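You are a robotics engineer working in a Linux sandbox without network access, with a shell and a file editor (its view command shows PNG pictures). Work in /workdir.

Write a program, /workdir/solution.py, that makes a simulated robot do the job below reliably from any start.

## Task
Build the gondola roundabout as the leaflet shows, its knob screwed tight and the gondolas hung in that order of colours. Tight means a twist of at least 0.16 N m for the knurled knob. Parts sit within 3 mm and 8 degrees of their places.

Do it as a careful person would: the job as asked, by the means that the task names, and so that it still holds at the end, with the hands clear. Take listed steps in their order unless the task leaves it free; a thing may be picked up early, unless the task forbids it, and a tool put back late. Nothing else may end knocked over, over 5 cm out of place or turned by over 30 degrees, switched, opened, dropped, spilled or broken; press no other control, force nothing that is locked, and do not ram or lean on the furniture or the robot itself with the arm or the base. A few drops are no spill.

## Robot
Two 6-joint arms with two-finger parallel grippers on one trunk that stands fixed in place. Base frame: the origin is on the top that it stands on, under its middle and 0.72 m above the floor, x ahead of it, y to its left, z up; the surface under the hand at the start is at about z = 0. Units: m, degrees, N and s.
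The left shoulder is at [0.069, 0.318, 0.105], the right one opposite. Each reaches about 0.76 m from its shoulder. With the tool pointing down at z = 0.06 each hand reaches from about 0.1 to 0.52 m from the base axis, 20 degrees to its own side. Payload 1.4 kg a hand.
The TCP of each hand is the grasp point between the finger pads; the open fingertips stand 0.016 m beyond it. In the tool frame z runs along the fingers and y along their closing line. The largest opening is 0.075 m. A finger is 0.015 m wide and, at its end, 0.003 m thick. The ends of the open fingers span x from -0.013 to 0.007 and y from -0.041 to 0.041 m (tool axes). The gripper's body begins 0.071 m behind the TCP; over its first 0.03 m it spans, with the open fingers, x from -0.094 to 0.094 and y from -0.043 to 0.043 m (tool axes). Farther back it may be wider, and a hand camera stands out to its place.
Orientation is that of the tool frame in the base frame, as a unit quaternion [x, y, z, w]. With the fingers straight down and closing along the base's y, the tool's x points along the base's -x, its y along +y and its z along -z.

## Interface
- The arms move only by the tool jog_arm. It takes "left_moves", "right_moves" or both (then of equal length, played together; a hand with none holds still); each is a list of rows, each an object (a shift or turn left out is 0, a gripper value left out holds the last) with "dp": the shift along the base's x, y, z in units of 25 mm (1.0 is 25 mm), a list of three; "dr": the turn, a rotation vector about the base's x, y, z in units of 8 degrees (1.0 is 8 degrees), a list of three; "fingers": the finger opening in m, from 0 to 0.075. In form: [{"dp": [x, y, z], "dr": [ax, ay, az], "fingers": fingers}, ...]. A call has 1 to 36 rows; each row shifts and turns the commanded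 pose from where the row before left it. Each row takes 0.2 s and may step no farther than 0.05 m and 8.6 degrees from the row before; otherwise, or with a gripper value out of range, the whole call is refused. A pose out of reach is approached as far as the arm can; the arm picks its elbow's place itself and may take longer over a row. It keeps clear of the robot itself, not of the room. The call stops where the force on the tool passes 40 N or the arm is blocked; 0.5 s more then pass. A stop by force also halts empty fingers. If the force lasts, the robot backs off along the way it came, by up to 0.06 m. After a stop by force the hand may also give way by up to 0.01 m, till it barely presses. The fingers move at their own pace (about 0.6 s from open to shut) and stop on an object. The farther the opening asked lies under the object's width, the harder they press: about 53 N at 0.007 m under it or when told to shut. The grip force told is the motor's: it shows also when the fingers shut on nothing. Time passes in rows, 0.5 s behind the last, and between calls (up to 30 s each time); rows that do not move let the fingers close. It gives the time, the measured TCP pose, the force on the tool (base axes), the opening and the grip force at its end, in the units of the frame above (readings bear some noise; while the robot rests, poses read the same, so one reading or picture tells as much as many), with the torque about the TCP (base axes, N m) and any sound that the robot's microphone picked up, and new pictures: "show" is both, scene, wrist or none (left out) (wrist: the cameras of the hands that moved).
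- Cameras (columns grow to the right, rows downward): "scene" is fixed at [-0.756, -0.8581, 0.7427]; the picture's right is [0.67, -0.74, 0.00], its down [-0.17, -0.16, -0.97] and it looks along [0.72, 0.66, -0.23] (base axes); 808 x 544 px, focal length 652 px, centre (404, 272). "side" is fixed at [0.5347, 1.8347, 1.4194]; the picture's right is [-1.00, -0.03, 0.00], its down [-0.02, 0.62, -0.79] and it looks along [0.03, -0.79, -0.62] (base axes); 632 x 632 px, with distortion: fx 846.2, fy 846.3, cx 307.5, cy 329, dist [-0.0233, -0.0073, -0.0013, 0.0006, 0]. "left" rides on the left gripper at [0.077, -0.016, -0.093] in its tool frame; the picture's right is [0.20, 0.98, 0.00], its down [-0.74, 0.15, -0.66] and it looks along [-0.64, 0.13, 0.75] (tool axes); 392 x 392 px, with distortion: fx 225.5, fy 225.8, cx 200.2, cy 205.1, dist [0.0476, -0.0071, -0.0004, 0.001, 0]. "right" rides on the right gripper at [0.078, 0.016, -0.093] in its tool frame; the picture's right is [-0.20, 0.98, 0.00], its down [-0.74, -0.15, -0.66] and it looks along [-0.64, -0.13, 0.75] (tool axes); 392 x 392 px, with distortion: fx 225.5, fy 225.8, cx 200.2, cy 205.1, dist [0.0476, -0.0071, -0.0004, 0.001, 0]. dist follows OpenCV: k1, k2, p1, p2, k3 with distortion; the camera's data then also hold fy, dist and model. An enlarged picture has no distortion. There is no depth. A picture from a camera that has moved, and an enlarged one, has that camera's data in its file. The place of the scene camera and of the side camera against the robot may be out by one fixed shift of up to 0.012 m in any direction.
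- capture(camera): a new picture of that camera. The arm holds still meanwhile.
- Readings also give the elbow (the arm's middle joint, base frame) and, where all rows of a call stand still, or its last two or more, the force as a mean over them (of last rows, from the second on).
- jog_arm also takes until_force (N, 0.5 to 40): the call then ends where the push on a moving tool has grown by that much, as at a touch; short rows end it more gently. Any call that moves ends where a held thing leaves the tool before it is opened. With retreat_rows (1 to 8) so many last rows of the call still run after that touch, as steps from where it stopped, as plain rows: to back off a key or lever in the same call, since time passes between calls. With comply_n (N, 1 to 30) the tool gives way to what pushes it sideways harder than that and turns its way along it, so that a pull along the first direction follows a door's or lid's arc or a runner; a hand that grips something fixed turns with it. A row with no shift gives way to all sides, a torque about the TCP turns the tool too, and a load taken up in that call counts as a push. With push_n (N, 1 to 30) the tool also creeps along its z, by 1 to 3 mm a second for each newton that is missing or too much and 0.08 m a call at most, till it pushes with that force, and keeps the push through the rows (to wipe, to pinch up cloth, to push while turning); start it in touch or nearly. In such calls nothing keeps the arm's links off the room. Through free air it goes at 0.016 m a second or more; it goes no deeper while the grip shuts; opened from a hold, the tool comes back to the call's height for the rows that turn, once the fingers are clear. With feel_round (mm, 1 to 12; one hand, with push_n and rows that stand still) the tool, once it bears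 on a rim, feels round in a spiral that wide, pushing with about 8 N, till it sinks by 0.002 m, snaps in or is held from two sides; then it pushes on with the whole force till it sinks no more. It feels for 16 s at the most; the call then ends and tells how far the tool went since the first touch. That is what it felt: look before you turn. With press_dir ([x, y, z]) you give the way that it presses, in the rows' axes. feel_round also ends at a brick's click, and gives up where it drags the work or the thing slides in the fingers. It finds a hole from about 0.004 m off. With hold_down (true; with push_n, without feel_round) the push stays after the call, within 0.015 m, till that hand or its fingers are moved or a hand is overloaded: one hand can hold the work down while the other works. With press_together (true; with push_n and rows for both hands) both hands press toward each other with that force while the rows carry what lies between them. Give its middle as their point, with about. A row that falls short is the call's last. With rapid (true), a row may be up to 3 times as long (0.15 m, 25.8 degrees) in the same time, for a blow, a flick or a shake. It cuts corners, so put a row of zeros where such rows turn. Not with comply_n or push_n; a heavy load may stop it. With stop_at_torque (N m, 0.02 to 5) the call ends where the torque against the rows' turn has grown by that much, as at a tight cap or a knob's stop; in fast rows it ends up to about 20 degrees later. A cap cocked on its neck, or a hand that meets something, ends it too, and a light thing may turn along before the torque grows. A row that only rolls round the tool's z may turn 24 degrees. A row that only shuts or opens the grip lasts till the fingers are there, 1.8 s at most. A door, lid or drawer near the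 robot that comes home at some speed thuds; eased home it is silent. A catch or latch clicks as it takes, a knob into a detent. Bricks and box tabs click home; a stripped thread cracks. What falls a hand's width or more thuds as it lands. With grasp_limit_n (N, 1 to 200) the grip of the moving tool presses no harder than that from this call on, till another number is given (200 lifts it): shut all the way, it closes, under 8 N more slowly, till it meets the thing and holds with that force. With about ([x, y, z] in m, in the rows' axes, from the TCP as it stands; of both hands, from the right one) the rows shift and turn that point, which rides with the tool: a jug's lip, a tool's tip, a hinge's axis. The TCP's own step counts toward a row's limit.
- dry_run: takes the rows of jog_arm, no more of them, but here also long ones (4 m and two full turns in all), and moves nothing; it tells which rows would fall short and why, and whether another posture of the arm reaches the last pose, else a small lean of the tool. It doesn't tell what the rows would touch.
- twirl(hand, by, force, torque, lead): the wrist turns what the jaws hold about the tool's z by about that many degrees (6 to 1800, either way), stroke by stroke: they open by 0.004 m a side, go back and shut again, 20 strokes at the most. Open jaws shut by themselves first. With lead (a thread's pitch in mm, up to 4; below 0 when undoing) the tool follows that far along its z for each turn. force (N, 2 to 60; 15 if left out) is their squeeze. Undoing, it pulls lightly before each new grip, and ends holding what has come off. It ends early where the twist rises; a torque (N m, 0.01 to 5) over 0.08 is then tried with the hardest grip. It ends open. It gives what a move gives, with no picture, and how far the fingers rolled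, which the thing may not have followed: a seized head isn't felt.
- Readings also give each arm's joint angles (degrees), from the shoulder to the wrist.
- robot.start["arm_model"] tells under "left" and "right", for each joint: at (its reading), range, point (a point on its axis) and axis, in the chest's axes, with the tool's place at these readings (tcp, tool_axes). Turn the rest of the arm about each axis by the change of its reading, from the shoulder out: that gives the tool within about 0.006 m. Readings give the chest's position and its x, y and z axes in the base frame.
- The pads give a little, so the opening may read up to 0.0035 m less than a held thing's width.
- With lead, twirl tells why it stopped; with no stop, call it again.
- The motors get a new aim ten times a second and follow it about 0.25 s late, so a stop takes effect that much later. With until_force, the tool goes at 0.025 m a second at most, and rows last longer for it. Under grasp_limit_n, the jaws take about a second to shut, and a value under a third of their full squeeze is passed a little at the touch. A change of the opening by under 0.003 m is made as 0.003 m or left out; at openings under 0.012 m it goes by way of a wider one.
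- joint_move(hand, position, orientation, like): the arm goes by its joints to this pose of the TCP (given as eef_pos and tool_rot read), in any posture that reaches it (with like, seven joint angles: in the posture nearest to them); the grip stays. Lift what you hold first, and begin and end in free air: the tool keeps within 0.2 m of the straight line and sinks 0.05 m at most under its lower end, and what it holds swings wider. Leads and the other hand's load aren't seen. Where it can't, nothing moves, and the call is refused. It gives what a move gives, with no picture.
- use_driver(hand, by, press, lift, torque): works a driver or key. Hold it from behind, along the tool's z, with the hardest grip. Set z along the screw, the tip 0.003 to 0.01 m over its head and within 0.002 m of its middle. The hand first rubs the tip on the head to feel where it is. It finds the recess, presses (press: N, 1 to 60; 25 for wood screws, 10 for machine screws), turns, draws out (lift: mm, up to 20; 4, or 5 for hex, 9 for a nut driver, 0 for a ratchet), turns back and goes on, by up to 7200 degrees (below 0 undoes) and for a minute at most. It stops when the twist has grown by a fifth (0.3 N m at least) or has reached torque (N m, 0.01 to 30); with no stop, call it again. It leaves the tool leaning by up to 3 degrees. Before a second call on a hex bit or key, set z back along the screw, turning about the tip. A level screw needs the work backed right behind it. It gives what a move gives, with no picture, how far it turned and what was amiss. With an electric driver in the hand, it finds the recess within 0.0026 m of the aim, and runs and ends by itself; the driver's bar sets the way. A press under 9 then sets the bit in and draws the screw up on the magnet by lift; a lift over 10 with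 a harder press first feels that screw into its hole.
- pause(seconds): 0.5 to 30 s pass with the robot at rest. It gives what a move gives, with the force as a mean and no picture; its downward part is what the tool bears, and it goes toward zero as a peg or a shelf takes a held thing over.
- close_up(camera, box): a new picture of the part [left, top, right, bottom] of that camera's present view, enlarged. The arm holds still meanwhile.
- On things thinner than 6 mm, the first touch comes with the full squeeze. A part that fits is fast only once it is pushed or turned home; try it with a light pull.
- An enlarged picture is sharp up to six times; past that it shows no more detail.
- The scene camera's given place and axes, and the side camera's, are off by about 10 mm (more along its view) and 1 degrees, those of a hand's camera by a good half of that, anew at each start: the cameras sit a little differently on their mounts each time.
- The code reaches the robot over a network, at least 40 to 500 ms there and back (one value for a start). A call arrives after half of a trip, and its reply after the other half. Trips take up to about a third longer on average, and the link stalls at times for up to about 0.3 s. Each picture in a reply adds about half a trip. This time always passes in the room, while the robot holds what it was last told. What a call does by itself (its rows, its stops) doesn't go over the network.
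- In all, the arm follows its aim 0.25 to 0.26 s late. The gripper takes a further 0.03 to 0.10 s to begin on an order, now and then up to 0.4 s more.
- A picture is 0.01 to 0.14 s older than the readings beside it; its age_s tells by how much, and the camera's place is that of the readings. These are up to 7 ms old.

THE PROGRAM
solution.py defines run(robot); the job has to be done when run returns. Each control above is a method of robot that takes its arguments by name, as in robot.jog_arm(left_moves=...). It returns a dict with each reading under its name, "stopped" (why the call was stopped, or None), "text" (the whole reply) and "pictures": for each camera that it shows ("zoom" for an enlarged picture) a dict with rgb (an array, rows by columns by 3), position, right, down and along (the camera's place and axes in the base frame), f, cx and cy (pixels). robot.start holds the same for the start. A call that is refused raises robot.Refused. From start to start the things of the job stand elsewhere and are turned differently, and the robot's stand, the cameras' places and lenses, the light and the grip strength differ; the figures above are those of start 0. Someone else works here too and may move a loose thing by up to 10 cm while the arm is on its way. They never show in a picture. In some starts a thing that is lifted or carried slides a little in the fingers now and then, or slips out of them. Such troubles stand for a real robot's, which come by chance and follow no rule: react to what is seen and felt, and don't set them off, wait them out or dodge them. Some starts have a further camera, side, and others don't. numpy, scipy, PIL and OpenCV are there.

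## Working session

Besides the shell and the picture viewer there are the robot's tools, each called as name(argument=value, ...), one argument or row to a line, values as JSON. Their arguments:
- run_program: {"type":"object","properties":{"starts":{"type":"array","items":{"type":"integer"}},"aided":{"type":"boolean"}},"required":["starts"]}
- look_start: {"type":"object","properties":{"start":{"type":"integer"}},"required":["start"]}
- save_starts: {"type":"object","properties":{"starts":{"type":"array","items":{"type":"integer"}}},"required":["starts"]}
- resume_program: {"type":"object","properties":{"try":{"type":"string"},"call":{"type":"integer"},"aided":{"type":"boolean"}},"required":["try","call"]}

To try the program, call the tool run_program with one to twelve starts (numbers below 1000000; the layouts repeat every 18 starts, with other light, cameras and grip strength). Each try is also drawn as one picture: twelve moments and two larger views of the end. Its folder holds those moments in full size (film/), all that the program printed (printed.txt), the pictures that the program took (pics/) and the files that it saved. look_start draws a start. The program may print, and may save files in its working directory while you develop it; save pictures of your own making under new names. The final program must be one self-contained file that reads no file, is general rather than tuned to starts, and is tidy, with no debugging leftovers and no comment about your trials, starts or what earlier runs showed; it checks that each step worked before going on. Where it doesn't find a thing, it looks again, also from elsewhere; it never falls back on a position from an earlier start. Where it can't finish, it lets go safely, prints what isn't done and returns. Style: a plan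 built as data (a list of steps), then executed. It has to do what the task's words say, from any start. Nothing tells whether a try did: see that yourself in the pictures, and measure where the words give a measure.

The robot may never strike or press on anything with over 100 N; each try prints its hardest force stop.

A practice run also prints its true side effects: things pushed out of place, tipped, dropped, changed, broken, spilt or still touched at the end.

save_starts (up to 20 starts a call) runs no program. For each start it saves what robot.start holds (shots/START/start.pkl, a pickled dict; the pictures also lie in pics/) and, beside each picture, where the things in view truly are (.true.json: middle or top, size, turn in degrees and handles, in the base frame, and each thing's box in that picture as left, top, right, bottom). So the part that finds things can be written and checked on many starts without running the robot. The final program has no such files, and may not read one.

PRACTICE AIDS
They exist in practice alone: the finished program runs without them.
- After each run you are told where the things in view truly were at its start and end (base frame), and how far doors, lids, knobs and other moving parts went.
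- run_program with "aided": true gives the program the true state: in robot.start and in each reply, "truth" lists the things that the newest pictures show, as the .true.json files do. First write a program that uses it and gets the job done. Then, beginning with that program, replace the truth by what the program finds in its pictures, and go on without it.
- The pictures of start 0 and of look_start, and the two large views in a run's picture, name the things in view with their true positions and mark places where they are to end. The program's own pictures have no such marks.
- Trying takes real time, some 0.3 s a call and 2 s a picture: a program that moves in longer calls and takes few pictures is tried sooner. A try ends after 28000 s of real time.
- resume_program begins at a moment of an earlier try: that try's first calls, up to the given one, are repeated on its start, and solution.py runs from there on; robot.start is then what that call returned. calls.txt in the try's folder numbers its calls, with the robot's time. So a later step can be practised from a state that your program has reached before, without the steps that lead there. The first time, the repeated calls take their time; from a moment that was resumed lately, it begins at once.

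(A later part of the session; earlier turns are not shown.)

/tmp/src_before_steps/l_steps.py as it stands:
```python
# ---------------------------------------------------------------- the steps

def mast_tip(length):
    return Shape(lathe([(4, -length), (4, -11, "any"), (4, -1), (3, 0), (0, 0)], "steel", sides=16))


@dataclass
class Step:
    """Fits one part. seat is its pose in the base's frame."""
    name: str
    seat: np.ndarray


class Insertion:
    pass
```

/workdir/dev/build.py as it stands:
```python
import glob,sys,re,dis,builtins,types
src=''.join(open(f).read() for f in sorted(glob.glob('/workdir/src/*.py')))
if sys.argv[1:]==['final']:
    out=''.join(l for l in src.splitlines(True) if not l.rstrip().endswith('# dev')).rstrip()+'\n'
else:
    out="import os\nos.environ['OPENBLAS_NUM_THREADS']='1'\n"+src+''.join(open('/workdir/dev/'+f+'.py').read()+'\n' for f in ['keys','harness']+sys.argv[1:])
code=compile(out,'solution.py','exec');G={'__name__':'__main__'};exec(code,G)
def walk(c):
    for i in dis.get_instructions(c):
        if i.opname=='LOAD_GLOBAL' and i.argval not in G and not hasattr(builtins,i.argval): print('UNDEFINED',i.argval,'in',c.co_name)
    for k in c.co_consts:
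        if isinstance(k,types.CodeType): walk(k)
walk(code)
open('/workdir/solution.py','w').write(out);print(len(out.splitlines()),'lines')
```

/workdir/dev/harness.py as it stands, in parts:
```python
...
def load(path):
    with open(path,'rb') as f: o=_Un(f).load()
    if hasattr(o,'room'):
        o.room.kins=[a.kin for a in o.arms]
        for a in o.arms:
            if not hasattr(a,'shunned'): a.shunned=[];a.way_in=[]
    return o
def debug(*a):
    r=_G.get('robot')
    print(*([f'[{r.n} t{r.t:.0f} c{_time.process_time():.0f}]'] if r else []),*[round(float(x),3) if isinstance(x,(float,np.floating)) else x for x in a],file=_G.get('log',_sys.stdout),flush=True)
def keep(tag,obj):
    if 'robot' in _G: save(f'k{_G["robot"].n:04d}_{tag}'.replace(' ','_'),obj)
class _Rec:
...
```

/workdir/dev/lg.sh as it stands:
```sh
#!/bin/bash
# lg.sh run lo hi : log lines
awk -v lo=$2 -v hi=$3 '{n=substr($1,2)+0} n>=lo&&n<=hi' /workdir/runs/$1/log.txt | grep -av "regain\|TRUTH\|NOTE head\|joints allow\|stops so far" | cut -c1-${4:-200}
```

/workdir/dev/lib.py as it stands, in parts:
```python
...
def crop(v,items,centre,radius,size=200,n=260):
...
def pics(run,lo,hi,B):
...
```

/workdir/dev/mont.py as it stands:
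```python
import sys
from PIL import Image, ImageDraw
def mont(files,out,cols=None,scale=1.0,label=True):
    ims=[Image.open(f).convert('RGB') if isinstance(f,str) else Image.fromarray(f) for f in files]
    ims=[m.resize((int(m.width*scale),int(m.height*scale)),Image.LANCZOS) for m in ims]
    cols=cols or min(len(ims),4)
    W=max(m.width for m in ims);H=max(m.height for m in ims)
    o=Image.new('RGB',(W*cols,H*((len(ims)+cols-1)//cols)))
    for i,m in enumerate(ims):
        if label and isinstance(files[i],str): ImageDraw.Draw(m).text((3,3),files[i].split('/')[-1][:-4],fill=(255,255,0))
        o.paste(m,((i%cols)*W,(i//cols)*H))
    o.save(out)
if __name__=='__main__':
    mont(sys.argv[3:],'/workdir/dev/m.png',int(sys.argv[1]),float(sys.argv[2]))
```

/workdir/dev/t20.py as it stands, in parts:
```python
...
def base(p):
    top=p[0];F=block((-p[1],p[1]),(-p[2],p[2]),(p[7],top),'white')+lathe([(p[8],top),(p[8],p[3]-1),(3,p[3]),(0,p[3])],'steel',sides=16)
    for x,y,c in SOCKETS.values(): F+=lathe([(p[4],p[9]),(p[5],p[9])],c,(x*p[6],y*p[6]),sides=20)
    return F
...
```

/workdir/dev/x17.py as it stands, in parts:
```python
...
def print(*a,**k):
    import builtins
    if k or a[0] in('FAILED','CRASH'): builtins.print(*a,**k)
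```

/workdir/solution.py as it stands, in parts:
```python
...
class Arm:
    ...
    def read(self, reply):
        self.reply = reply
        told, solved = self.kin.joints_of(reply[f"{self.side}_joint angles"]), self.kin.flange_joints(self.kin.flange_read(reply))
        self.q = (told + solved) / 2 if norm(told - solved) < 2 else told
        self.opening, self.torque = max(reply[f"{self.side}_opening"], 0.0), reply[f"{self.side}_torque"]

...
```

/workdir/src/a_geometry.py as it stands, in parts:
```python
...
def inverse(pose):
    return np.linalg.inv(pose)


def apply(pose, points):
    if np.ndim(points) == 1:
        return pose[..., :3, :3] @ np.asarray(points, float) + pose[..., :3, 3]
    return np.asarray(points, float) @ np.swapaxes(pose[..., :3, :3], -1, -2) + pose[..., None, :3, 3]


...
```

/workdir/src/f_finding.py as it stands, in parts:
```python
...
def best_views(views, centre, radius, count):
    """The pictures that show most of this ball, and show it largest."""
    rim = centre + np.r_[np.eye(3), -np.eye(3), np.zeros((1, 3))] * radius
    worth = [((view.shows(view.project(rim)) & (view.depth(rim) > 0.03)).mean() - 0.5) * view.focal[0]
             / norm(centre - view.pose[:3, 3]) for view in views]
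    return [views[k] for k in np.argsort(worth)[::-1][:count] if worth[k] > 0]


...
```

```bash
cd /workdir && diff -rq src bak/src_v5; ls -d runs/04[3-9]* ; grep -n "RESISTANCE" src/l_steps.py | head -3; grep -n "stops so" dev/harness.py | cut -c1-80; free -m | head -2; cat src/g_room.py | sed -n '/^class Room/,$p'
```

```text
Files src/i_survey.py and bak/src_v5/i_survey.py differ
Files src/l_steps.py and bak/src_v5/l_steps.py differ
runs/043_start134
202:    RESISTANCE = 0.11    # N m; a twist that the joints' friction does not feign
239:                if twist > self.RESISTANCE or not self.runs_freely(arm, turn_by, idle):
243:                    grip = min(grip + 4 * (twist > self.RESISTANCE), 44)
47:                if b and not a.startswith(('left_','right_','chest','text','t
               total        used        free      shared  buff/cache   available
Mem:            3984         367        3622          13         237        3617
class Room:
    """What is known of the table and of the things on it."""

    def __init__(self, names):
        self.things = {name: Thing(name, KINDS[name.rstrip(" 12")]) for name in ("tray", "leaflet", "base", *names)}
        self.tray, self.leaflet, self.base, *self.parts = self.things.values()
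        self.kins = []
        self.unseen = UNSEEN_FURNITURE

    @property
    def fixtures(self):
        feet = [solid.at(kin.stand @ shift(kin.foot * LEVEL)) for kin in self.kins for solid in FOOT]
        furniture = [] if self.leaflet.pose is None else self.leaflet.solids + [solid.at(self.tray.pose) for solid in FURNITURE]
        return TRUNK + feet + furniture

    def standing(self, ignore=()):
        return [thing for thing in self.things.values() if thing.pose is not None and thing not in ignore]

    def shapes(self, ignore=()):
        """The shapes that may hide something from a camera, with their poses."""
        return [(thing.kind.shape, thing.pose) for thing in self.standing(ignore)]

    def obstacles(self, ignore=()):
        """Groups of solids: all that stands on the table or round it."""
        return [[solid] for solid in self.fixtures] + [thing.solids for thing in self.standing([self.leaflet, *ignore])]

    def floor(self):
        """Groups of solids: what loose parts rest on."""
        slabs = (box(TRAY_X, TRAY_Y, (-TRAY_TOP, 0)), self.tray.pose), (PLATE, self.base.pose)
        return [[TABLE]] + [[slab.at(pose)] for slab, pose in slabs if pose is not None]

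    def level(self, points):
        """The height of the base's plate, the tray or the bare table under these points."""
        x, y, _ = np.moveaxis(apply(inverse(self.tray.pose), points), -1, 0) / MM
        on_tray = (x > TRAY_X[0]) & (x < TRAY_X[1]) & (y > TRAY_Y[0]) & (y < TRAY_Y[1])
        on_plate = np.abs(apply(inverse(self.base.pose), points)[..., :2]).max(-1) < self.base.kind.radius * MM
        return (TRAY_TOP * on_tray + PLATE_TOP * on_plate) * MM

    def move(self, thing, pose):
        """Notes a thing's new pose; what it carries goes along."""
        for rider in self.parts:
            if rider.on is thing:
                self.move(rider, pose @ inverse(thing.pose) @ rider.pose)
        thing.pose = pose

    def vacant(self, points):
        """Where nothing is known to stand."""
        return gaps_to(self.obstacles(), np.insert(points, 3, 0.0, -1)) > 3 * MM

    def has_space(self, kind, pose):
        body = placed(pose, np.r_[kind.balls, [[*kind.spot, 7 * MM]]])
        return (gaps_to([thing.solids for thing in self.standing()], body).min() > -4 * MM
                and (body[:, 2] - self.level(body[:, :3])).min() > -7 * MM)
```

```bash
cd /workdir && python - <<'E'
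s=open('dev/harness.py').read()
a="def keep(tag,obj):\n"
assert a in s
s=s.replace(a,a+"    if tag=='end':\n        import resource;debug('maxrss',resource.getrusage(0).ru_maxrss//1024)\n")
open('dev/harness.py','w').write(s)
E
cp -r src bak/src_v6 && python dev/build.py x17
```

```text
2961 lines
```

run_program(
  starts=[138,139,140,141,142,143,144,145,146,147],
  aided=true,
)

```text
start 138: the program ran to its end; ended at 3513 s after 1653 calls; force stops 0; side effects: none; picture: runs/044_start138/film.png
truly, at the start (base frame, m): roundabout base middle [0.31, 0.145, 0.098], turned -90.0 degrees; toy fir middle [0.444, 0.513, 0.044], turned -42.0 degrees; toy fir middle [0.457, 0.295, 0.044], turned 53.0 degrees; red slalom flag middle [0.415, 0.364, 0.041], turned -90.0 degrees; blue slalom flag middle [0.415, 0.296, 0.041], turned -90.0 degrees; station house middle [0.202, 0.514, 0.024], turned 62.0 degrees; station roof middle [0.23, 0.39, 0.02], turned -90.0 degrees; long mast sleeve middle [0.23, 0.305, 0.027], turned -90.0 degrees; short mast sleeve middle [0.226, -0.288, 0.021], turned 174.0 degrees; bearing ring middle [0.255, -0.221, 0.014], turned 171.0 degrees; lift wheel middle [0.277, -0.434, 0.021], turned -137.0 degrees; red gondola middle [0.315, 0.313, 0.046], turned 24.0 degrees; yellow gondola middle [0.305, -0.18, 0.046], turned -90.0 degrees; blue gondola middle [0.338, 0.491, 0.046], turned 42.0 degrees; green gondola middle [0.282, -0.131, 0.046], turned 89.0 degrees; orange gondola middle [0.308, 0.43, 0.046], turned 111.0 degrees
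truly, at the end (base frame, m): roundabout base middle [0.31, 0.145, 0.098], turned -90.0 degrees; toy fir middle [0.389, 0.223, 0.054], turned -84.0 degrees; toy fir middle [0.389, 0.066, 0.054], turned 10.0 degrees; red slalom flag middle [0.233, 0.223, 0.051], turned -90.0 degrees; blue slalom flag middle [0.232, 0.068, 0.051], turned -90.0 degrees; station house middle [0.31, 0.145, 0.046], turned -29.0 degrees; station roof middle [0.31, 0.145, 0.072], turned -169.0 degrees; long mast sleeve middle [0.31, 0.145, 0.101], turned -150.0 degrees; short mast sleeve middle [0.31, 0.145, 0.131], turned -157.0 degrees; bearing ring middle [0.311, 0.145, 0.147], turned -155.0 degrees; lift wheel middle [0.311, 0.145, 0.164], turned -93.0 degrees; red gondola middle [0.247, 0.187, 0.137], turned -7.0 degrees; yellow gondola middle [0.244, 0.112, 0.137], turned 134.0 degrees; blue gondola middle [0.307, 0.069, 0.137], turned -77.0 degrees; green gondola middle [0.375, 0.104, 0.137], turned 91.0 degrees; orange gondola middle [0.379, 0.178, 0.137], turned 95.0 degrees

start 139: the program ran to its end; ended at 4413 s after 2220 calls; force stops 0; side effects: none; picture: runs/044_start139/film.png
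truly, at the start (base frame, m): roundabout base middle [0.31, 0.145, 0.098], turned -90.0 degrees; toy fir middle [0.468, 0.295, 0.035], turned 119.0 degrees; toy fir middle [0.364, 0.544, 0.035], turned 77.0 degrees; red slalom flag middle [0.415, 0.364, 0.041], turned -90.0 degrees; blue slalom flag middle [0.415, 0.296, 0.041], turned -90.0 degrees; station house middle [0.27, 0.495, 0.024], turned 92.0 degrees; station roof middle [0.23, 0.39, 0.02], turned -90.0 degrees; long mast sleeve middle [0.104, 0.453, 0.018], turned -176.0 degrees; short mast sleeve middle [0.242, -0.338, 0.021], turned -45.0 degrees; bearing ring middle [0.243, -0.283, 0.014], turned -162.0 degrees; lift wheel middle [0.36, -0.34, 0.021], turned -90.0 degrees; red gondola middle [0.273, 0.29, 0.046], turned 28.0 degrees; yellow gondola middle [0.279, -0.154, 0.046], turned -72.0 degrees; blue gondola middle [0.453, 0.488, 0.046], turned 148.0 degrees; green gondola middle [0.373, -0.183, 0.046], turned -68.0 degrees; orange gondola middle [0.348, 0.288, 0.046], turned 6.0 degrees
truly, at the end (base frame, m): roundabout base middle [0.31, 0.144, 0.098], turned -90.0 degrees; toy fir middle [0.388, 0.223, 0.054], turned 145.0 degrees; toy fir middle [0.388, 0.066, 0.054], turned -147.0 degrees; red slalom flag middle [0.232, 0.222, 0.051], turned -91.0 degrees; blue slalom flag middle [0.232, 0.067, 0.051], turned -87.0 degrees; station house middle [0.31, 0.145, 0.046], turned 12.0 degrees; station roof middle [0.31, 0.145, 0.072], turned -177.0 degrees; long mast sleeve middle [0.31, 0.145, 0.101], turned 47.0 degrees; short mast sleeve middle [0.311, 0.145, 0.131], turned 163.0 degrees; lift wheel middle [0.311, 0.145, 0.164], turned -90.0 degrees; red gondola middle [0.244, 0.183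, 0.137], turned -23.0 degrees; yellow gondola middle [0.246, 0.106, 0.137], turned 28.0 degrees; blue gondola middle [0.31, 0.069, 0.137], turned 62.0 degrees; green gondola middle [0.377, 0.108, 0.137], turned -27.0 degrees; orange gondola middle [0.377, 0.183, 0.137], turned -30.0 degrees; purple gondola middle [0.31, 0.22, 0.137], turned 40.0 degrees

start 140: the program ran to its end; ended at 4260 s after 1949 calls; force stops 0; side effects: none; picture: runs/044_start140/film.png
truly, at the start (base frame, m): roundabout base middle [0.36, 0.195, 0.098], turned -90.0 degrees; toy fir middle [0.517, 0.523, 0.035], turned 88.0 degrees; toy fir middle [0.376, 0.664, 0.014], turned 53.0 degrees; red slalom flag middle [0.465, 0.414, 0.041], turned -90.0 degrees; blue slalom flag middle [0.465, 0.346, 0.041], turned -90.0 degrees; station house middle [0.295, 0.57, 0.024], turned 87.0 degrees; station roof middle [0.28, 0.44, 0.02], turned -90.0 degrees; long mast sleeve middle [0.299, 0.362, 0.027], turned 29.0 degrees; short mast sleeve middle [0.167, -0.202, 0.012], turned -165.0 degrees; bearing ring middle [0.22, -0.364, 0.009], turned -130.0 degrees; lift wheel middle [0.41, -0.29, 0.021], turned -90.0 degrees; red gondola middle [0.375, 0.415, 0.046], turned -90.0 degrees; yellow gondola middle [0.332, -0.133, 0.046], turned -72.0 degrees; blue gondola middle [0.435, 0.575, 0.046], turned -163.0 degrees; green gondola middle [0.328, 0.052, 0.046], turned -3.0 degrees; orange gondola middle [0.359, 0.504, 0.046], turned 95.0 degrees
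truly, at the end (base frame, m): roundabout base middle [0.36, 0.195, 0.098], turned -90.0 degrees; toy fir middle [0.439, 0.273, 0.054], turned 115.0 degrees; toy fir middle [0.438, 0.117, 0.054], turned -126.0 degrees; red slalom flag middle [0.282, 0.272, 0.051], turned -91.0 degrees; blue slalom flag middle [0.282, 0.117, 0.051], turned -89.0 degrees; station house middle [0.36, 0.195, 0.046], turned 25.0 degrees; station roof middle [0.36, 0.194, 0.072], turned -136.0 degrees; long mast sleeve middle [0.36, 0.195, 0.101], turned -1.0 degrees; short mast sleeve middle [0.361, 0.195, 0.131], turned -90.0 degrees; bearing ring middle [0.361, 0.194, 0.147], turned -116.0 degrees; lift wheel middle [0.361, 0.194, 0.164], turned -31.0 degrees; red gondola middle [0.297, 0.232, 0.136], turned -125.0 degrees; yellow gondola middle [0.294, 0.157, 0.135], turned -33.0 degrees; blue gondola middle [0.362, 0.118, 0.136], turned 103.0 degrees; green gondola middle [0.426, 0.156, 0.137], turned -13.0 degrees; orange gondola middle [0.539, 0.22, 0.018], turned 179.0 degrees
FAILED Hang(name='orange gondola', fork=4)

start 141: the program ran to its end; ended at 5812 s after 2647 calls; force stops 1, the hardest at 40 N; side effects: none; picture: runs/044_start141/film.png
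truly, at the start (base frame, m): roundabout base middle [0.26, 0.145, 0.098], turned -90.0 degrees; toy fir middle [0.287, 0.453, 0.044], turned 168.0 degrees; toy fir middle [0.416, 0.359, 0.035], turned -139.0 degrees; red slalom flag middle [0.365, 0.364, 0.041], turned -90.0 degrees; blue slalom flag middle [0.365, 0.296, 0.041], turned -90.0 degrees; station house middle [0.153, 0.53, 0.024], turned 10.0 degrees; station roof middle [0.18, 0.39, 0.02], turned -90.0 degrees; long mast sleeve middle [0.213, 0.289, 0.027], turned -97.0 degrees; short mast sleeve middle [0.203, -0.191, 0.021], turned 110.0 degrees; bearing ring middle [0.146, -0.294, 0.014], turned 82.0 degrees; lift wheel middle [0.31, -0.34, 0.021], turned -90.0 degrees; red gondola middle [0.275, 0.365, 0.046], turned -90.0 degrees; yellow gondola middle [0.255, -0.18, 0.046], turned -90.0 degrees; blue gondola middle [0.364, 0.532, 0.046], turned 148.0 degrees; green gondola middle [0.192, -0.126, 0.046], turned -84.0 degrees; orange gondola middle [0.488, 0.3, 0.017], turned -84.0 degrees
truly, at the end (base frame, m): roundabout base middle [0.26, 0.145, 0.098], turned -90.0 degrees; toy fir middle [0.338, 0.223, 0.054], turned 127.0 degrees; toy fir middle [0.337, 0.067, 0.054], turned -170.0 degrees; red slalom flag middle [0.183, 0.224, 0.051], turned 90.0 degrees; blue slalom flag middle [0.182, 0.067, 0.051], turned -91.0 degrees; station house middle [0.26, 0.146, 0.046], turned -107.0 degrees; station roof middle [0.261, 0.146, 0.072], turned -125.0 degrees; long mast sleeve middle [0.261, 0.145, 0.101], turned -50.0 degrees; short mast sleeve middle [0.261, 0.145, 0.131], turned 162.0 degrees; bearing ring middle [0.261, 0.145, 0.147], turned -7.0 degrees; lift wheel middle [0.261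, 0.145, 0.164], turned -91.0 degrees; red gondola middle [0.195, 0.186, 0.136], turned -159.0 degrees; yellow gondola middle [0.195, 0.108, 0.136], turned -40.0 degrees; blue gondola middle [0.26, 0.07, 0.137], turned 35.0 degrees; green gondola middle [0.326, 0.106, 0.137], turned -41.0 degrees; orange gondola middle [0.325, 0.182, 0.137], turned -34.0 degrees

start 142: the program ran to its end; ended at 4508 s after 2058 calls; force stops 0; side effects: none; picture: runs/044_start142/film.png
truly, at the start (base frame, m): roundabout base middle [0.31, 0.345, 0.098], turned -90.0 degrees; toy fir middle [0.448, 0.741, 0.035], turned 63.0 degrees; toy fir middle [0.469, 0.507, 0.035], turned -101.0 degrees; red slalom flag middle [0.415, 0.564, 0.041], turned -90.0 degrees; blue slalom flag middle [0.415, 0.496, 0.041], turned -90.0 degrees; station house middle [0.23, 0.748, 0.021], turned 41.0 degrees; station roof middle [0.23, 0.59, 0.02], turned -90.0 degrees; long mast sleeve middle [0.013, 0.541, 0.018], turned 123.0 degrees; short mast sleeve middle [0.145, -0.187, 0.012], turned 41.0 degrees; bearing ring middle [0.112, 0.0, 0.005], turned 6.0 degrees; lift wheel middle [0.295, -0.234, 0.021], turned 170.0 degrees; red gondola middle [0.459, 0.617, 0.046], turned 101.0 degrees; yellow gondola middle [0.305, 0.02, 0.046], turned -90.0 degrees; blue gondola middle [0.344, 0.698, 0.046], turned 170.0 degrees; green gondola middle [0.28, 0.071, 0.046], turned -84.0 degrees; orange gondola middle [0.358, 0.636, 0.046], turned 70.0 degrees
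truly, at the end (base frame, m): roundabout base middle [0.31, 0.345, 0.098], turned -90.0 degrees; toy fir middle [0.388, 0.266, 0.054], turned 19.0 degrees; toy fir middle [0.389, 0.423, 0.054], turned -81.0 degrees; red slalom flag middle [0.233, 0.423, 0.051], turned -91.0 degrees; blue slalom flag middle [0.231, 0.267, 0.051], turned -91.0 degrees; station house middle [0.31, 0.344, 0.046], turned -95.0 degrees; station roof middle [0.31, 0.345, 0.072], turned -81.0 degrees; long mast sleeve middle [0.311, 0.344, 0.101], turned -46.0 degrees; short mast sleeve middle [0.31, 0.345, 0.131], turned -167.0 degrees; bearing ring middle [0.31, 0.345, 0.147], turned 107.0 degrees; lift wheel middle [0.311, 0.345, 0.164], turned -91.0 degrees; red gondola middle [0.247, 0.384, 0.136], turned -89.0 degrees; yellow gondola middle [0.245, 0.309, 0.136], turned -21.0 degrees; blue gondola middle [0.308, 0.269, 0.137], turned 86.0 degrees; green gondola middle [0.377, 0.306, 0.137], turned -112.0 degrees; orange gondola middle [0.378, 0.382, 0.137], turned 35.0 degrees

start 143: the program ran to its end; ended at 2106 s after 1039 calls; force stops 0; side effects: none; picture: runs/044_start143/film.png
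truly, at the start (base frame, m): roundabout base middle [0.31, 0.345, 0.098], turned -90.0 degrees; toy fir middle [0.407, 0.647, 0.044], turned -71.0 degrees; toy fir middle [0.331, 0.499, 0.044], turned -4.0 degrees; red slalom flag middle [0.415, 0.564, 0.041], turned -90.0 degrees; blue slalom flag middle [0.415, 0.496, 0.041], turned -90.0 degrees; station house middle [0.169, 0.696, 0.021], turned 57.0 degrees; station roof middle [0.261, 0.632, 0.02], turned -166.0 degrees; long mast sleeve middle [0.241, 0.486, 0.027], turned 168.0 degrees; short mast sleeve middle [0.214, -0.227, 0.021], turned -136.0 degrees; bearing ring middle [0.018, -0.081, 0.005], turned 6.0 degrees; lift wheel middle [0.363, -0.227, 0.021], turned 83.0 degrees; red gondola middle [0.325, 0.565, 0.046], turned -90.0 degrees; yellow gondola middle [0.255, 0.04, 0.046], turned -125.0 degrees; blue gondola middle [0.536, 0.561, 0.017], turned 89.0 degrees; green gondola middle [0.22, 0.138, 0.046], turned -26.0 degrees; orange gondola middle [0.378, 0.545, 0.046], turned 176.0 degrees
truly, at the end (base frame, m): roundabout base middle [0.31, 0.345, 0.098], turned -90.0 degrees; toy fir middle [0.389, 0.264, 0.054], turned -88.0 degrees; toy fir middle [0.389, 0.423, 0.054], turned -31.0 degrees; red slalom flag middle [0.38, 0.321, 0.036], turned 126.0 degrees; blue slalom flag middle [0.232, 0.267, 0.051], turned -93.0 degrees; station roof middle [0.31, 0.346, 0.072], turned 156.0 degrees; long mast sleeve middle [0.311, 0.345, 0.101], turned 135.0 degrees; short mast sleeve middle [0.498, 0.281, 0.01], turned 0.0 degrees; bearing ring middle [0.018, -0.081, 0.005], turned 6.0 degrees; lift wheel middle [0.363, -0.227, 0.021], turned 84.0 degrees; red gondola middle [0.327, 0.565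, 0.046], turned -87.0 degrees; yellow gondola middle [0.255, 0.04, 0.046], turned -125.0 degrees; blue gondola middle [0.536, 0.561, 0.017], turned 89.0 degrees; green gondola middle [0.22, 0.138, 0.046], turned -26.0 degrees; orange gondola middle [0.378, 0.545, 0.046], turned 176.0 degrees; purple gondola middle [0.298, 0.715, 0.046], turned 159.0 degrees
FAILED Plug(name='red flag', socket='near left')
FAILED SlideOnMast(name='short sleeve', height=109, yaw=0)

start 144: the program ran to its end; ended at 5778 s after 2949 calls; force stops 0; side effects: none; picture: runs/044_start144/film.png
truly, at the start (base frame, m): roundabout base middle [0.31, 0.345, 0.098], turned -90.0 degrees; toy fir middle [0.444, 0.721, 0.044], turned 26.0 degrees; toy fir middle [0.377, 0.502, 0.044], turned -14.0 degrees; red slalom flag middle [0.415, 0.564, 0.041], turned -90.0 degrees; blue slalom flag middle [0.415, 0.496, 0.041], turned -90.0 degrees; station house middle [0.256, 0.725, 0.024], turned 24.0 degrees; station roof middle [0.23, 0.59, 0.02], turned -90.0 degrees; long mast sleeve middle [0.245, 0.532, 0.027], turned -157.0 degrees; short mast sleeve middle [0.216, -0.194, 0.021], turned 81.0 degrees; bearing ring middle [0.236, -0.018, 0.014], turned 102.0 degrees; lift wheel middle [0.353, -0.212, 0.021], turned 88.0 degrees; red gondola middle [0.454, 0.623, 0.046], turned 91.0 degrees; yellow gondola middle [0.288, 0.048, 0.046], turned -111.0 degrees; blue gondola middle [0.342, 0.653, 0.046], turned -29.0 degrees; green gondola middle [0.283, 0.206, 0.046], turned 71.0 degrees; orange gondola middle [0.311, 0.584, 0.046], turned 113.0 degrees
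truly, at the end (base frame, m): roundabout base middle [0.31, 0.344, 0.098], turned -89.0 degrees; toy fir middle [0.387, 0.423, 0.054], turned -14.0 degrees; toy fir middle [0.389, 0.267, 0.054], turned 106.0 degrees; red slalom flag middle [0.231, 0.421, 0.051], turned 92.0 degrees; blue slalom flag middle [0.232, 0.266, 0.051], turned -89.0 degrees; station house middle [0.309, 0.344, 0.046], turned -24.0 degrees; station roof middle [0.31, 0.344, 0.072], turned -132.0 degrees; long mast sleeve middle [0.31, 0.345, 0.101], turned 172.0 degrees; short mast sleeve middle [0.31, 0.345, 0.131], turned -144.0 degrees; bearing ring middle [0.31, 0.344, 0.147], turned 175.0 degrees; lift wheel middle [0.311, 0.345, 0.164], turned 150.0 degrees; red gondola middle [0.245, 0.382, 0.137], turned 47.0 degrees; yellow gondola middle [0.244, 0.307, 0.137], turned 93.0 degrees; blue gondola middle [0.311, 0.266, 0.137], turned -21.0 degrees; green gondola middle [0.377, 0.306, 0.137], turned 49.0 degrees; orange gondola middle [0.376, 0.383, 0.137], turned 58.0 degrees

start 145: the program ran to its end; ended at 2510 s after 1124 calls; force stops 0; side effects: none; picture: runs/044_start145/film.png
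truly, at the start (base frame, m): roundabout base middle [0.26, 0.195, 0.098], turned -90.0 degrees; toy fir middle [0.403, 0.565, 0.044], turned 150.0 degrees; toy fir middle [0.403, 0.482, 0.044], turned -42.0 degrees; red slalom flag middle [0.365, 0.414, 0.041], turned -90.0 degrees; blue slalom flag middle [0.365, 0.346, 0.041], turned -90.0 degrees; station house middle [0.124, 0.555, 0.023], turned -109.0 degrees; station roof middle [0.18, 0.44, 0.02], turned -90.0 degrees; long mast sleeve middle [0.207, 0.337, 0.027], turned -117.0 degrees; short mast sleeve middle [0.192, -0.201, 0.021], turned -66.0 degrees; bearing ring middle [0.151, -0.172, 0.014], turned -78.0 degrees; lift wheel middle [0.285, -0.324, 0.021], turned -93.0 degrees; red gondola middle [0.321, 0.359, 0.046], turned -91.0 degrees; yellow gondola middle [0.253, -0.145, 0.046], turned 25.0 degrees; blue gondola middle [0.258, 0.583, 0.046], turned 151.0 degrees; green gondola middle [0.325, -0.135, 0.046], turned 48.0 degrees; orange gondola middle [0.481, 0.346, 0.017], turned -90.0 degrees
truly, at the end (base frame, m): roundabout base middle [0.26, 0.195, 0.098], turned -90.0 degrees; toy fir middle [0.338, 0.116, 0.054], turned 106.0 degrees; toy fir middle [0.341, 0.276, 0.054], turned -57.0 degrees; red slalom flag middle [0.183, 0.273, 0.051], turned 90.0 degrees; blue slalom flag middle [0.182, 0.116, 0.051], turned -90.0 degrees; station house middle [0.26, 0.194, 0.046], turned 49.0 degrees; station roof middle [0.323, 0.256, 0.06], turned -116.0 degrees; long mast sleeve middle [0.207, 0.337, 0.027], turned -117.0 degrees; short mast sleeve middle [0.192, -0.201, 0.021], turned -66.0 degrees; bearing ring middle [0.151, -0.172, 0.014], turned -78.0 degrees; lift wheel middle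 [0.285, -0.324, 0.021], turned -93.0 degrees; red gondola middle [0.321, 0.359, 0.046], turned -91.0 degrees; yellow gondola middle [0.253, -0.145, 0.046], turned 25.0 degrees; blue gondola middle [0.258, 0.583, 0.046], turned 151.0 degrees; green gondola middle [0.325, -0.135, 0.046], turned 48.0 degrees; orange gondola middle [0.481, 0.346, 0.017], turned -90.0 degrees
FAILED SlideOnMast(name='roof', height=51, yaw=0)

start 146: the program ran to its end; ended at 2112 s after 1017 calls; force stops 0; side effects: none; picture: runs/044_start146/film.png
truly, at the start (base frame, m): roundabout base middle [0.36, 0.145, 0.098], turned -90.0 degrees; toy fir middle [0.519, 0.489, 0.035], turned 86.0 degrees; toy fir middle [0.519, 0.436, 0.035], turned 26.0 degrees; red slalom flag middle [0.465, 0.364, 0.041], turned -90.0 degrees; blue slalom flag middle [0.465, 0.296, 0.041], turned -90.0 degrees; station house middle [0.362, 0.412, 0.024], turned 104.0 degrees; station roof middle [0.28, 0.39, 0.02], turned -90.0 degrees; long mast sleeve middle [0.28, 0.305, 0.027], turned -90.0 degrees; short mast sleeve middle [0.201, -0.275, 0.01], turned 102.0 degrees; bearing ring middle [0.272, -0.323, 0.014], turned -105.0 degrees; lift wheel middle [0.412, -0.393, 0.021], turned 92.0 degrees; red gondola middle [0.447, 0.461, 0.046], turned -28.0 degrees; yellow gondola middle [0.317, -0.156, 0.046], turned -118.0 degrees; blue gondola middle [0.36, 0.601, 0.017], turned 3.0 degrees; green gondola middle [0.429, -0.21, 0.046], turned 142.0 degrees; orange gondola middle [0.506, 0.376, 0.046], turned -102.0 degrees
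truly, at the end (base frame, m): roundabout base middle [0.36, 0.145, 0.098], turned -90.0 degrees; toy fir middle [0.443, 0.062, 0.055], turned -106.0 degrees; toy fir middle [0.439, 0.224, 0.054], turned 18.0 degrees; red slalom flag middle [0.283, 0.223, 0.051], turned -91.0 degrees; blue slalom flag middle [0.284, 0.068, 0.051], turned -85.0 degrees; station house middle [0.359, 0.145, 0.046], turned 64.0 degrees; station roof middle [0.359, 0.145, 0.072], turned -140.0 degrees; long mast sleeve middle [0.36, 0.146, 0.101], turned 101.0 degrees; short mast sleeve middle [0.36, 0.145, 0.131], turned 143.0 degrees; bearing ring middle [0.36, 0.145, 0.147], turned -69.0 degrees; lift wheel middle [0.371, 0.055, 0.054], turned -158.0 degrees; red gondola middle [0.447, 0.461, 0.046], turned -28.0 degrees; yellow gondola middle [0.317, -0.156, 0.046], turned -119.0 degrees; blue gondola middle [0.36, 0.601, 0.017], turned 3.0 degrees; green gondola middle [0.429, -0.21, 0.046], turned 142.0 degrees; orange gondola middle [0.293, -0.043, 0.046], turned -172.0 degrees
FAILED SlideOnMast(name='wheel', height=142, yaw=-90)

start 147: the program ran to its end; ended at 5881 s after 3043 calls; force stops 0; side effects: none; picture: runs/044_start147/film.png
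truly, at the start (base frame, m): roundabout base middle [0.26, 0.195, 0.098], turned -90.0 degrees; toy fir middle [0.42, 0.526, 0.035], turned 129.0 degrees; toy fir middle [0.33, 0.568, 0.044], turned 83.0 degrees; red slalom flag middle [0.365, 0.414, 0.041], turned -90.0 degrees; blue slalom flag middle [0.365, 0.346, 0.041], turned -90.0 degrees; station house middle [0.179, 0.554, 0.024], turned 147.0 degrees; station roof middle [0.18, 0.44, 0.02], turned -90.0 degrees; long mast sleeve middle [0.192, 0.378, 0.027], turned 113.0 degrees; short mast sleeve middle [0.2, -0.215, 0.021], turned 64.0 degrees; bearing ring middle [0.144, -0.184, 0.014], turned -103.0 degrees; lift wheel middle [0.31, -0.29, 0.021], turned -90.0 degrees; red gondola middle [0.325, 0.42, 0.046], turned -4.0 degrees; yellow gondola middle [0.059, -0.108, 0.037], turned 59.0 degrees; blue gondola middle [0.265, 0.57, 0.046], turned -117.0 degrees; green gondola middle [0.27, -0.131, 0.046], turned -23.0 degrees; orange gondola middle [0.315, 0.476, 0.046], turned -14.0 degrees
truly, at the end (base frame, m): roundabout base middle [0.26, 0.195, 0.098], turned -90.0 degrees; toy fir middle [0.339, 0.273, 0.054], turned 112.0 degrees; toy fir middle [0.338, 0.117, 0.054], turned -31.0 degrees; red slalom flag middle [0.182, 0.274, 0.051], turned 90.0 degrees; blue slalom flag middle [0.182, 0.117, 0.051], turned -90.0 degrees; station house middle [0.26, 0.195, 0.046], turned 60.0 degrees; station roof middle [0.26, 0.195, 0.072], turned -117.0 degrees; long mast sleeve middle [0.26, 0.195, 0.101], turned -105.0 degrees; short mast sleeve middle [0.26, 0.195, 0.131], turned 111.0 degrees; bearing ring middle [0.26, 0.195, 0.147], turned -14.0 degrees; lift wheel middle [0.26, 0.196, 0.164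], turned 31.0 degrees; red gondola middle [0.245, -0.085, 0.026], turned 169.0 degrees; yellow gondola middle [0.249, -0.018, 0.026], turned 93.0 degrees; blue gondola middle [0.261, 0.12, 0.137], turned 87.0 degrees; green gondola middle [0.326, 0.159, 0.134], turned -15.0 degrees; orange gondola middle [0.323, 0.235, 0.134], turned -140.0 degrees
FAILED Hang(name='yellow gondola', fork=1)
FAILED Hang(name='red gondola', fork=2)
```

```bash
cd /workdir; cat runs/044_*/log.txt | grep -ac DROP; cat runs/044_*/log.txt | grep -ac " lost "; grep -ah maxrss runs/044_*/log.txt | awk '{printf "%s ",$NF}'; echo; for s in 140 143 145 146 147; do echo == $s; grep -ah "DROP\|FAILED\|TROUBLE\| lost \|push" runs/044_start$s/log.txt | grep -av "for the test" | sed -E 's/ t[0-9]+ c[0-9]+//; s/stopped.*measured one//' | cut -c1-120; done
```

```text
64
8
262 264 266 270 268 266 270 259 260 270 
== 140
[145] DROP blue flag [0.277 0.113 0.084] 0.561
[350] DROP fir 2 [0.381 0.651 0.055] 102.05
[674] lost  0.0 [ 0.272 -0.041  0.041]
[675] TROUBLE the ring slipped out of the right hand
[801] DROP wheel [ 0.431 -0.065  0.086] 1.286
[1265] DROP yellow gondola [ 0.321 -0.132  0.075] 1.24
[1428] DROP purple gondola [0.358 0.335 0.126] 5.481
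[1566] lost  0.0 [0.408 0.417 0.168]
[1567] TROUBLE the orange gondola slipped out of the left hand
[1646] DROP orange gondola [0.448 0.266 0.149] 1.792
[1728] TROUBLE the orange gondola is not where it should be
[1796] TROUBLE the orange gondola could not be gripped where it was
[1796] FAILED Hang(name='orange gondola', fork=4)
== 143
[193] DROP red flag [0.25  0.446 0.099] 1.435
[299] lost  0.0 [0.308 0.389 0.269]
[300] TROUBLE the red flag slipped out of the left hand
[426] push 8.416 left [ 0.203 -0.352 -0.914] [-0.866 -0.5    0.   ] [0.108 0.    0.   ]
[433] TROUBLE the red flag could not be gripped where it was
[514] push 5.074 left [-0.201  0.054 -0.978] [-0.259 -0.966 -0.   ] [ 0.055 -0.055  0.   ]
[522] TROUBLE the red flag could not be gripped where it was
[522] FAILED Plug(name='red flag', socket='near left')
[623] DROP house [0.255 0.624 0.134] 16.597
[832] DROP short sleeve [0.321 0.334 0.221] 1.092
[909] TROUBLE the short sleeve could not be gripped where it was
[970] TROUBLE the short sleeve could not be gripped where it was
[1033] TROUBLE the short sleeve could not be gripped where it was
[1033] FAILED SlideOnMast(name='short sleeve', height=109, yaw=0)
== 145
[354] DROP house [0.271 0.199 0.229] 2.167
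[486] DROP roof [0.277 0.214 0.23 ] 3.121
[702] TROUBLE the roof is not in its place
[915] TROUBLE the roof is not in its place
[1118] TROUBLE the roof is not in its place
[1118] FAILED SlideOnMast(name='roof', height=51, yaw=0)
== 146
[224] DROP fir 1 [0.507 0.422 0.152] 4.652
[558] DROP long sleeve [0.363 0.179 0.227] 2.567
[780] DROP wheel [0.363 0.131 0.219] 0.587
[861] TROUBLE the base was not found
[935] TROUBLE the base was not found
[1011] TROUBLE the base was not found
[1011] FAILED SlideOnMast(name='wheel', height=142, yaw=-90)
== 147
[293] DROP fir 2 [0.373 0.511 0.11 ] 1.197
[505] lost  0.0 [0.258 0.326 0.17 ]
[506] TROUBLE the long sleeve slipped out of the left hand
[642] TROUBLE the long sleeve and its place are not both to be seen
[841] DROP ring [ 0.23  -0.115  0.111] 0.255
[931] TROUBLE the fingers did not close on the ring
[1071] DROP wheel [ 0.319 -0.247  0.149] 2.481
[1243] DROP knob [ 0.279 -0.006  0.106] 5.837
[1615] lost  0.0 [0.273 0.562 0.124]
[1616] TROUBLE the blue gondola slipped out of the left hand
[1749] DROP yellow gondola [0.162 0.098 0.141] 2.802
[1827] TROUBLE the base was not found
[1929] lost  0.0 [ 0.217 -0.002  0.072]
[1930] TROUBLE the yellow gondola slipped out of the left hand
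[2011] TROUBLE the base was not found
[2011] FAILED Hang(name='yellow gondola', fork=1)
[2017] TROUBLE the red gondola could not be gripped where it was
[2101] TROUBLE the base was not found
[2174] DROP red gondola [0.209 0.301 0.17 ] 7.807
[2273] TROUBLE the red gondola is not where it should be
[2273] FAILED Hang(name='red gondola', fork=2)
[2288] DROP purple gondola [0.293 0.338 0.098] 0.989
[2481] TROUBLE the left arm was stopped: left hand out of reach, approached as far as the arm can
[2576] TROUBLE the base was not found
[2705] DROP orange gondola [0.368 0.25  0.139] 1.155
[2847] DROP green gondola [ 0.291 -0.104  0.102] 1.282
```

```bash
cd /workdir && for d in runs/044_*; do echo -n "${d#runs/044_start}: "; grep -a "stock base" $d/log.txt | awk '{printf "%.2f ",$6}'; echo; done; dev/lg.sh 044_start145 486 705 170 | grep -a "found\|doubt\|exam\|inspect" | head -12; dev/lg.sh 044_start143 832 1033 190 | grep -a "found\|doubt\|exam\|carry\|stock short" | head; dev/lg.sh 044_start140 1646 1796 190 | grep -a "found\|doubt\|exam\|carry\|sight\|stock or" | head
```

```text
138: 0.74 0.64 0.61 0.60 0.59 
139: 0.70 0.64 0.76 0.68 0.56 0.54 0.56 0.69 0.72 0.63 
140: 0.76 0.76 0.73 0.73 0.73 0.73 0.74 0.74 0.76 
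141: 0.67 0.67 0.63 0.68 0.70 0.75 0.68 0.68 0.66 0.74 0.64 0.61 
142: 0.64 0.62 0.67 0.63 0.76 0.78 0.69 0.67 0.66 0.69 
143: 0.75 0.76 0.69 0.71 0.69 0.72 0.81 
144: 0.66 0.72 0.67 0.70 0.65 0.69 0.75 0.64 0.60 0.59 0.58 0.57 
145: 0.72 0.76 0.81 0.70 
146: 0.72 0.69 0.43 0.49 0.47 
147: 0.62 0.53 0.52 0.64 0.57 0.68 0.65 0.52 0.48 0.51 0.49 0.44 0.52 0.53 0.53 0.46 0.57 0.51 0.51 
[553 t1108 c55] doubt roof 0.153 [0.521 0.34  0.006]
[562 t1128 c58] examine [0.521 0.34  0.006] None None
[562 t1128 c60] doubt roof 0.153 [0.521 0.34  0.006]
[571 t1149 c64] examine [0.521 0.34  0.006] None None
[634 t1290 c69] doubt roof 0.161 [0.518 0.567 0.005]
[646 t1322 c72] examine [0.518 0.567 0.005] None None
[646 t1322 c74] doubt roof 0.16 [0.518 0.567 0.005]
[656 t1346 c77] examine [0.518 0.567 0.005] None None
[656 t1346 c95] doubt roof 0.48 [0.576 0.496 0.079]
[667 t1388 c99] examine [0.576 0.496 0.079] None (0.12, np.float64(74.0), array([0.583, 0.488, 0.093]))
[667 t1388 c123] doubt roof 0.346 [-0.144 -0.596  0.113]
[678 t1436 c126] examine [-0.144 -0.596  0.113] None (0.09, np.float64(105.0), array([-0.142, -0.595,  0.1  ]))
[898 t1818 c199] doubt short sleeve 0.543 [0.492 0.281 0.009]
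[909 t1844 c203] examine [0.492 0.281 0.009] (0.54, np.float64(92.0), array([0.493, 0.281, 0.007])) (0.58, np.float64(90.0), array([0.492, 0.281, 0.009]))
[909 t1844 c203] found short sleeve (0.54, array([0.493, 0.293, 0.008]), np.float64(92.0))
[909 t1844 c203] carry short sleeve left grip 0 tilt -150 cost inf inf (array([0.305, 0.347, 0.151]), array([ 0.002, -0.005,  1.   ]))
[909 t1844 c203] carry short sleeve left grip 0 tilt -150 cost inf inf (array([0.305, 0.347, 0.151]), array([ 0.002, -0.005,  1.   ]))
[970 t1969 c217] stock short sleeve 0.56 [0.57, 1.51, -0.86] mm [-0.0, -0.06, 1.98] deg
[970 t1969 c218] carry short sleeve left grip 0 tilt -150 cost inf inf (array([0.305, 0.346, 0.151]), array([ 0.001, -0.005,  1.   ]))
[970 t1969 c218] carry short sleeve left grip 0 tilt -150 cost inf inf (array([0.305, 0.346, 0.151]), array([ 0.001, -0.005,  1.   ]))
[1033 t2087 c223] stock short sleeve 0.564 [-0.62, 0.87, 0.64] mm [-0.19, 0.03, -1.24] deg
[1033 t2087 c224] carry short sleeve left grip 0 tilt -150 cost inf inf (array([0.305, 0.347, 0.151]), array([ 0.001, -0.007,  1.   ]))
[1714 t3772 c198] doubt orange gondola 0.267 [0.466 0.272 0.047]
[1724 t3798 c204] examine [0.466 0.272 0.047] (0.37, np.float64(25.0), array([0.467, 0.268, 0.047])) (0.61, np.float64(153.0), array([0.465, 0.269, 0.058]))
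[1724 t3798 c204] found orange gondola (0.61, array([0.453, 0.269, 0.083]), np.float64(153.0))
[1724 t3798 c207] carry orange gondola left grip 2 tilt 138 cost 20.314 7.181 (array([ 0.248, -0.068,  0.026]), array([0.866, 0.5  , 0.   ]))
[1728 t3812 c207] sight orange gondola 0.077 0.305 0.002 0.713 [3.64, 7.63, 0.08] mm [-0.0, -0.08, -0.0] deg
[1796 t3979 c211] stock orange gondola 0.033 [0.99, -4.28, -0.02] mm [-0.03, 0.52, -0.02] deg
[1796 t3979 c212] found orange gondola (0.61, array([0.535, 0.176, 0.012]), np.float64(90.0))
[1796 t3979 c213] carry orange gondola left grip 0 tilt -150 cost inf inf (array([0.426, 0.229, 0.101]), array([-0.05 , -0.003,  0.999]))
```

```bash
cd /workdir/dev && cat > t74.py <<'E'
from lib import *
rows=[]
for run,n,lo,hi,p,r in (('044_start145',488,488,700,(.323,.256,.06),.06),('044_start146',782,782,861,(.371,.055,.054),.12),('044_start143',834,834,909,(.498,.281,.01),.09),('044_start140',1728,1728,1796,(.539,.22,.018),.09)):
    f=sorted(glob.glob(f'/workdir/runs/{run}/k*_step.pkl'),key=lambda f:abs(int(f.split('/k')[-1][:4])-n))[0]
    B=load(f);V=pics(run,lo,hi,B);p=np.array(p)
    ims=[crop(v,[],p,r,230) for v in best_views(V,p,.03,5)]
    while len(ims)<5: ims.append(np.zeros((230,230,3),np.uint8))
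    rows.append(np.hstack(ims));print(run,apply(inverse(B.room.leaflet.pose),p),apply(inverse(B.room.base.pose),p))
cv2.imwrite('m.png',np.vstack(rows)[...,::-1])
E
python t74.py
```

```text
044_start145 [-0.126  0.161  0.059] [0.065 0.06  0.051]
044_start146 [-0.181  0.018  0.053] [ 0.014 -0.094  0.045]
044_start143 [-0.003  0.034  0.009] [ 0.193 -0.067  0.002]
044_start140 [-0.007  0.131  0.016] [0.183 0.031 0.01 ]
```

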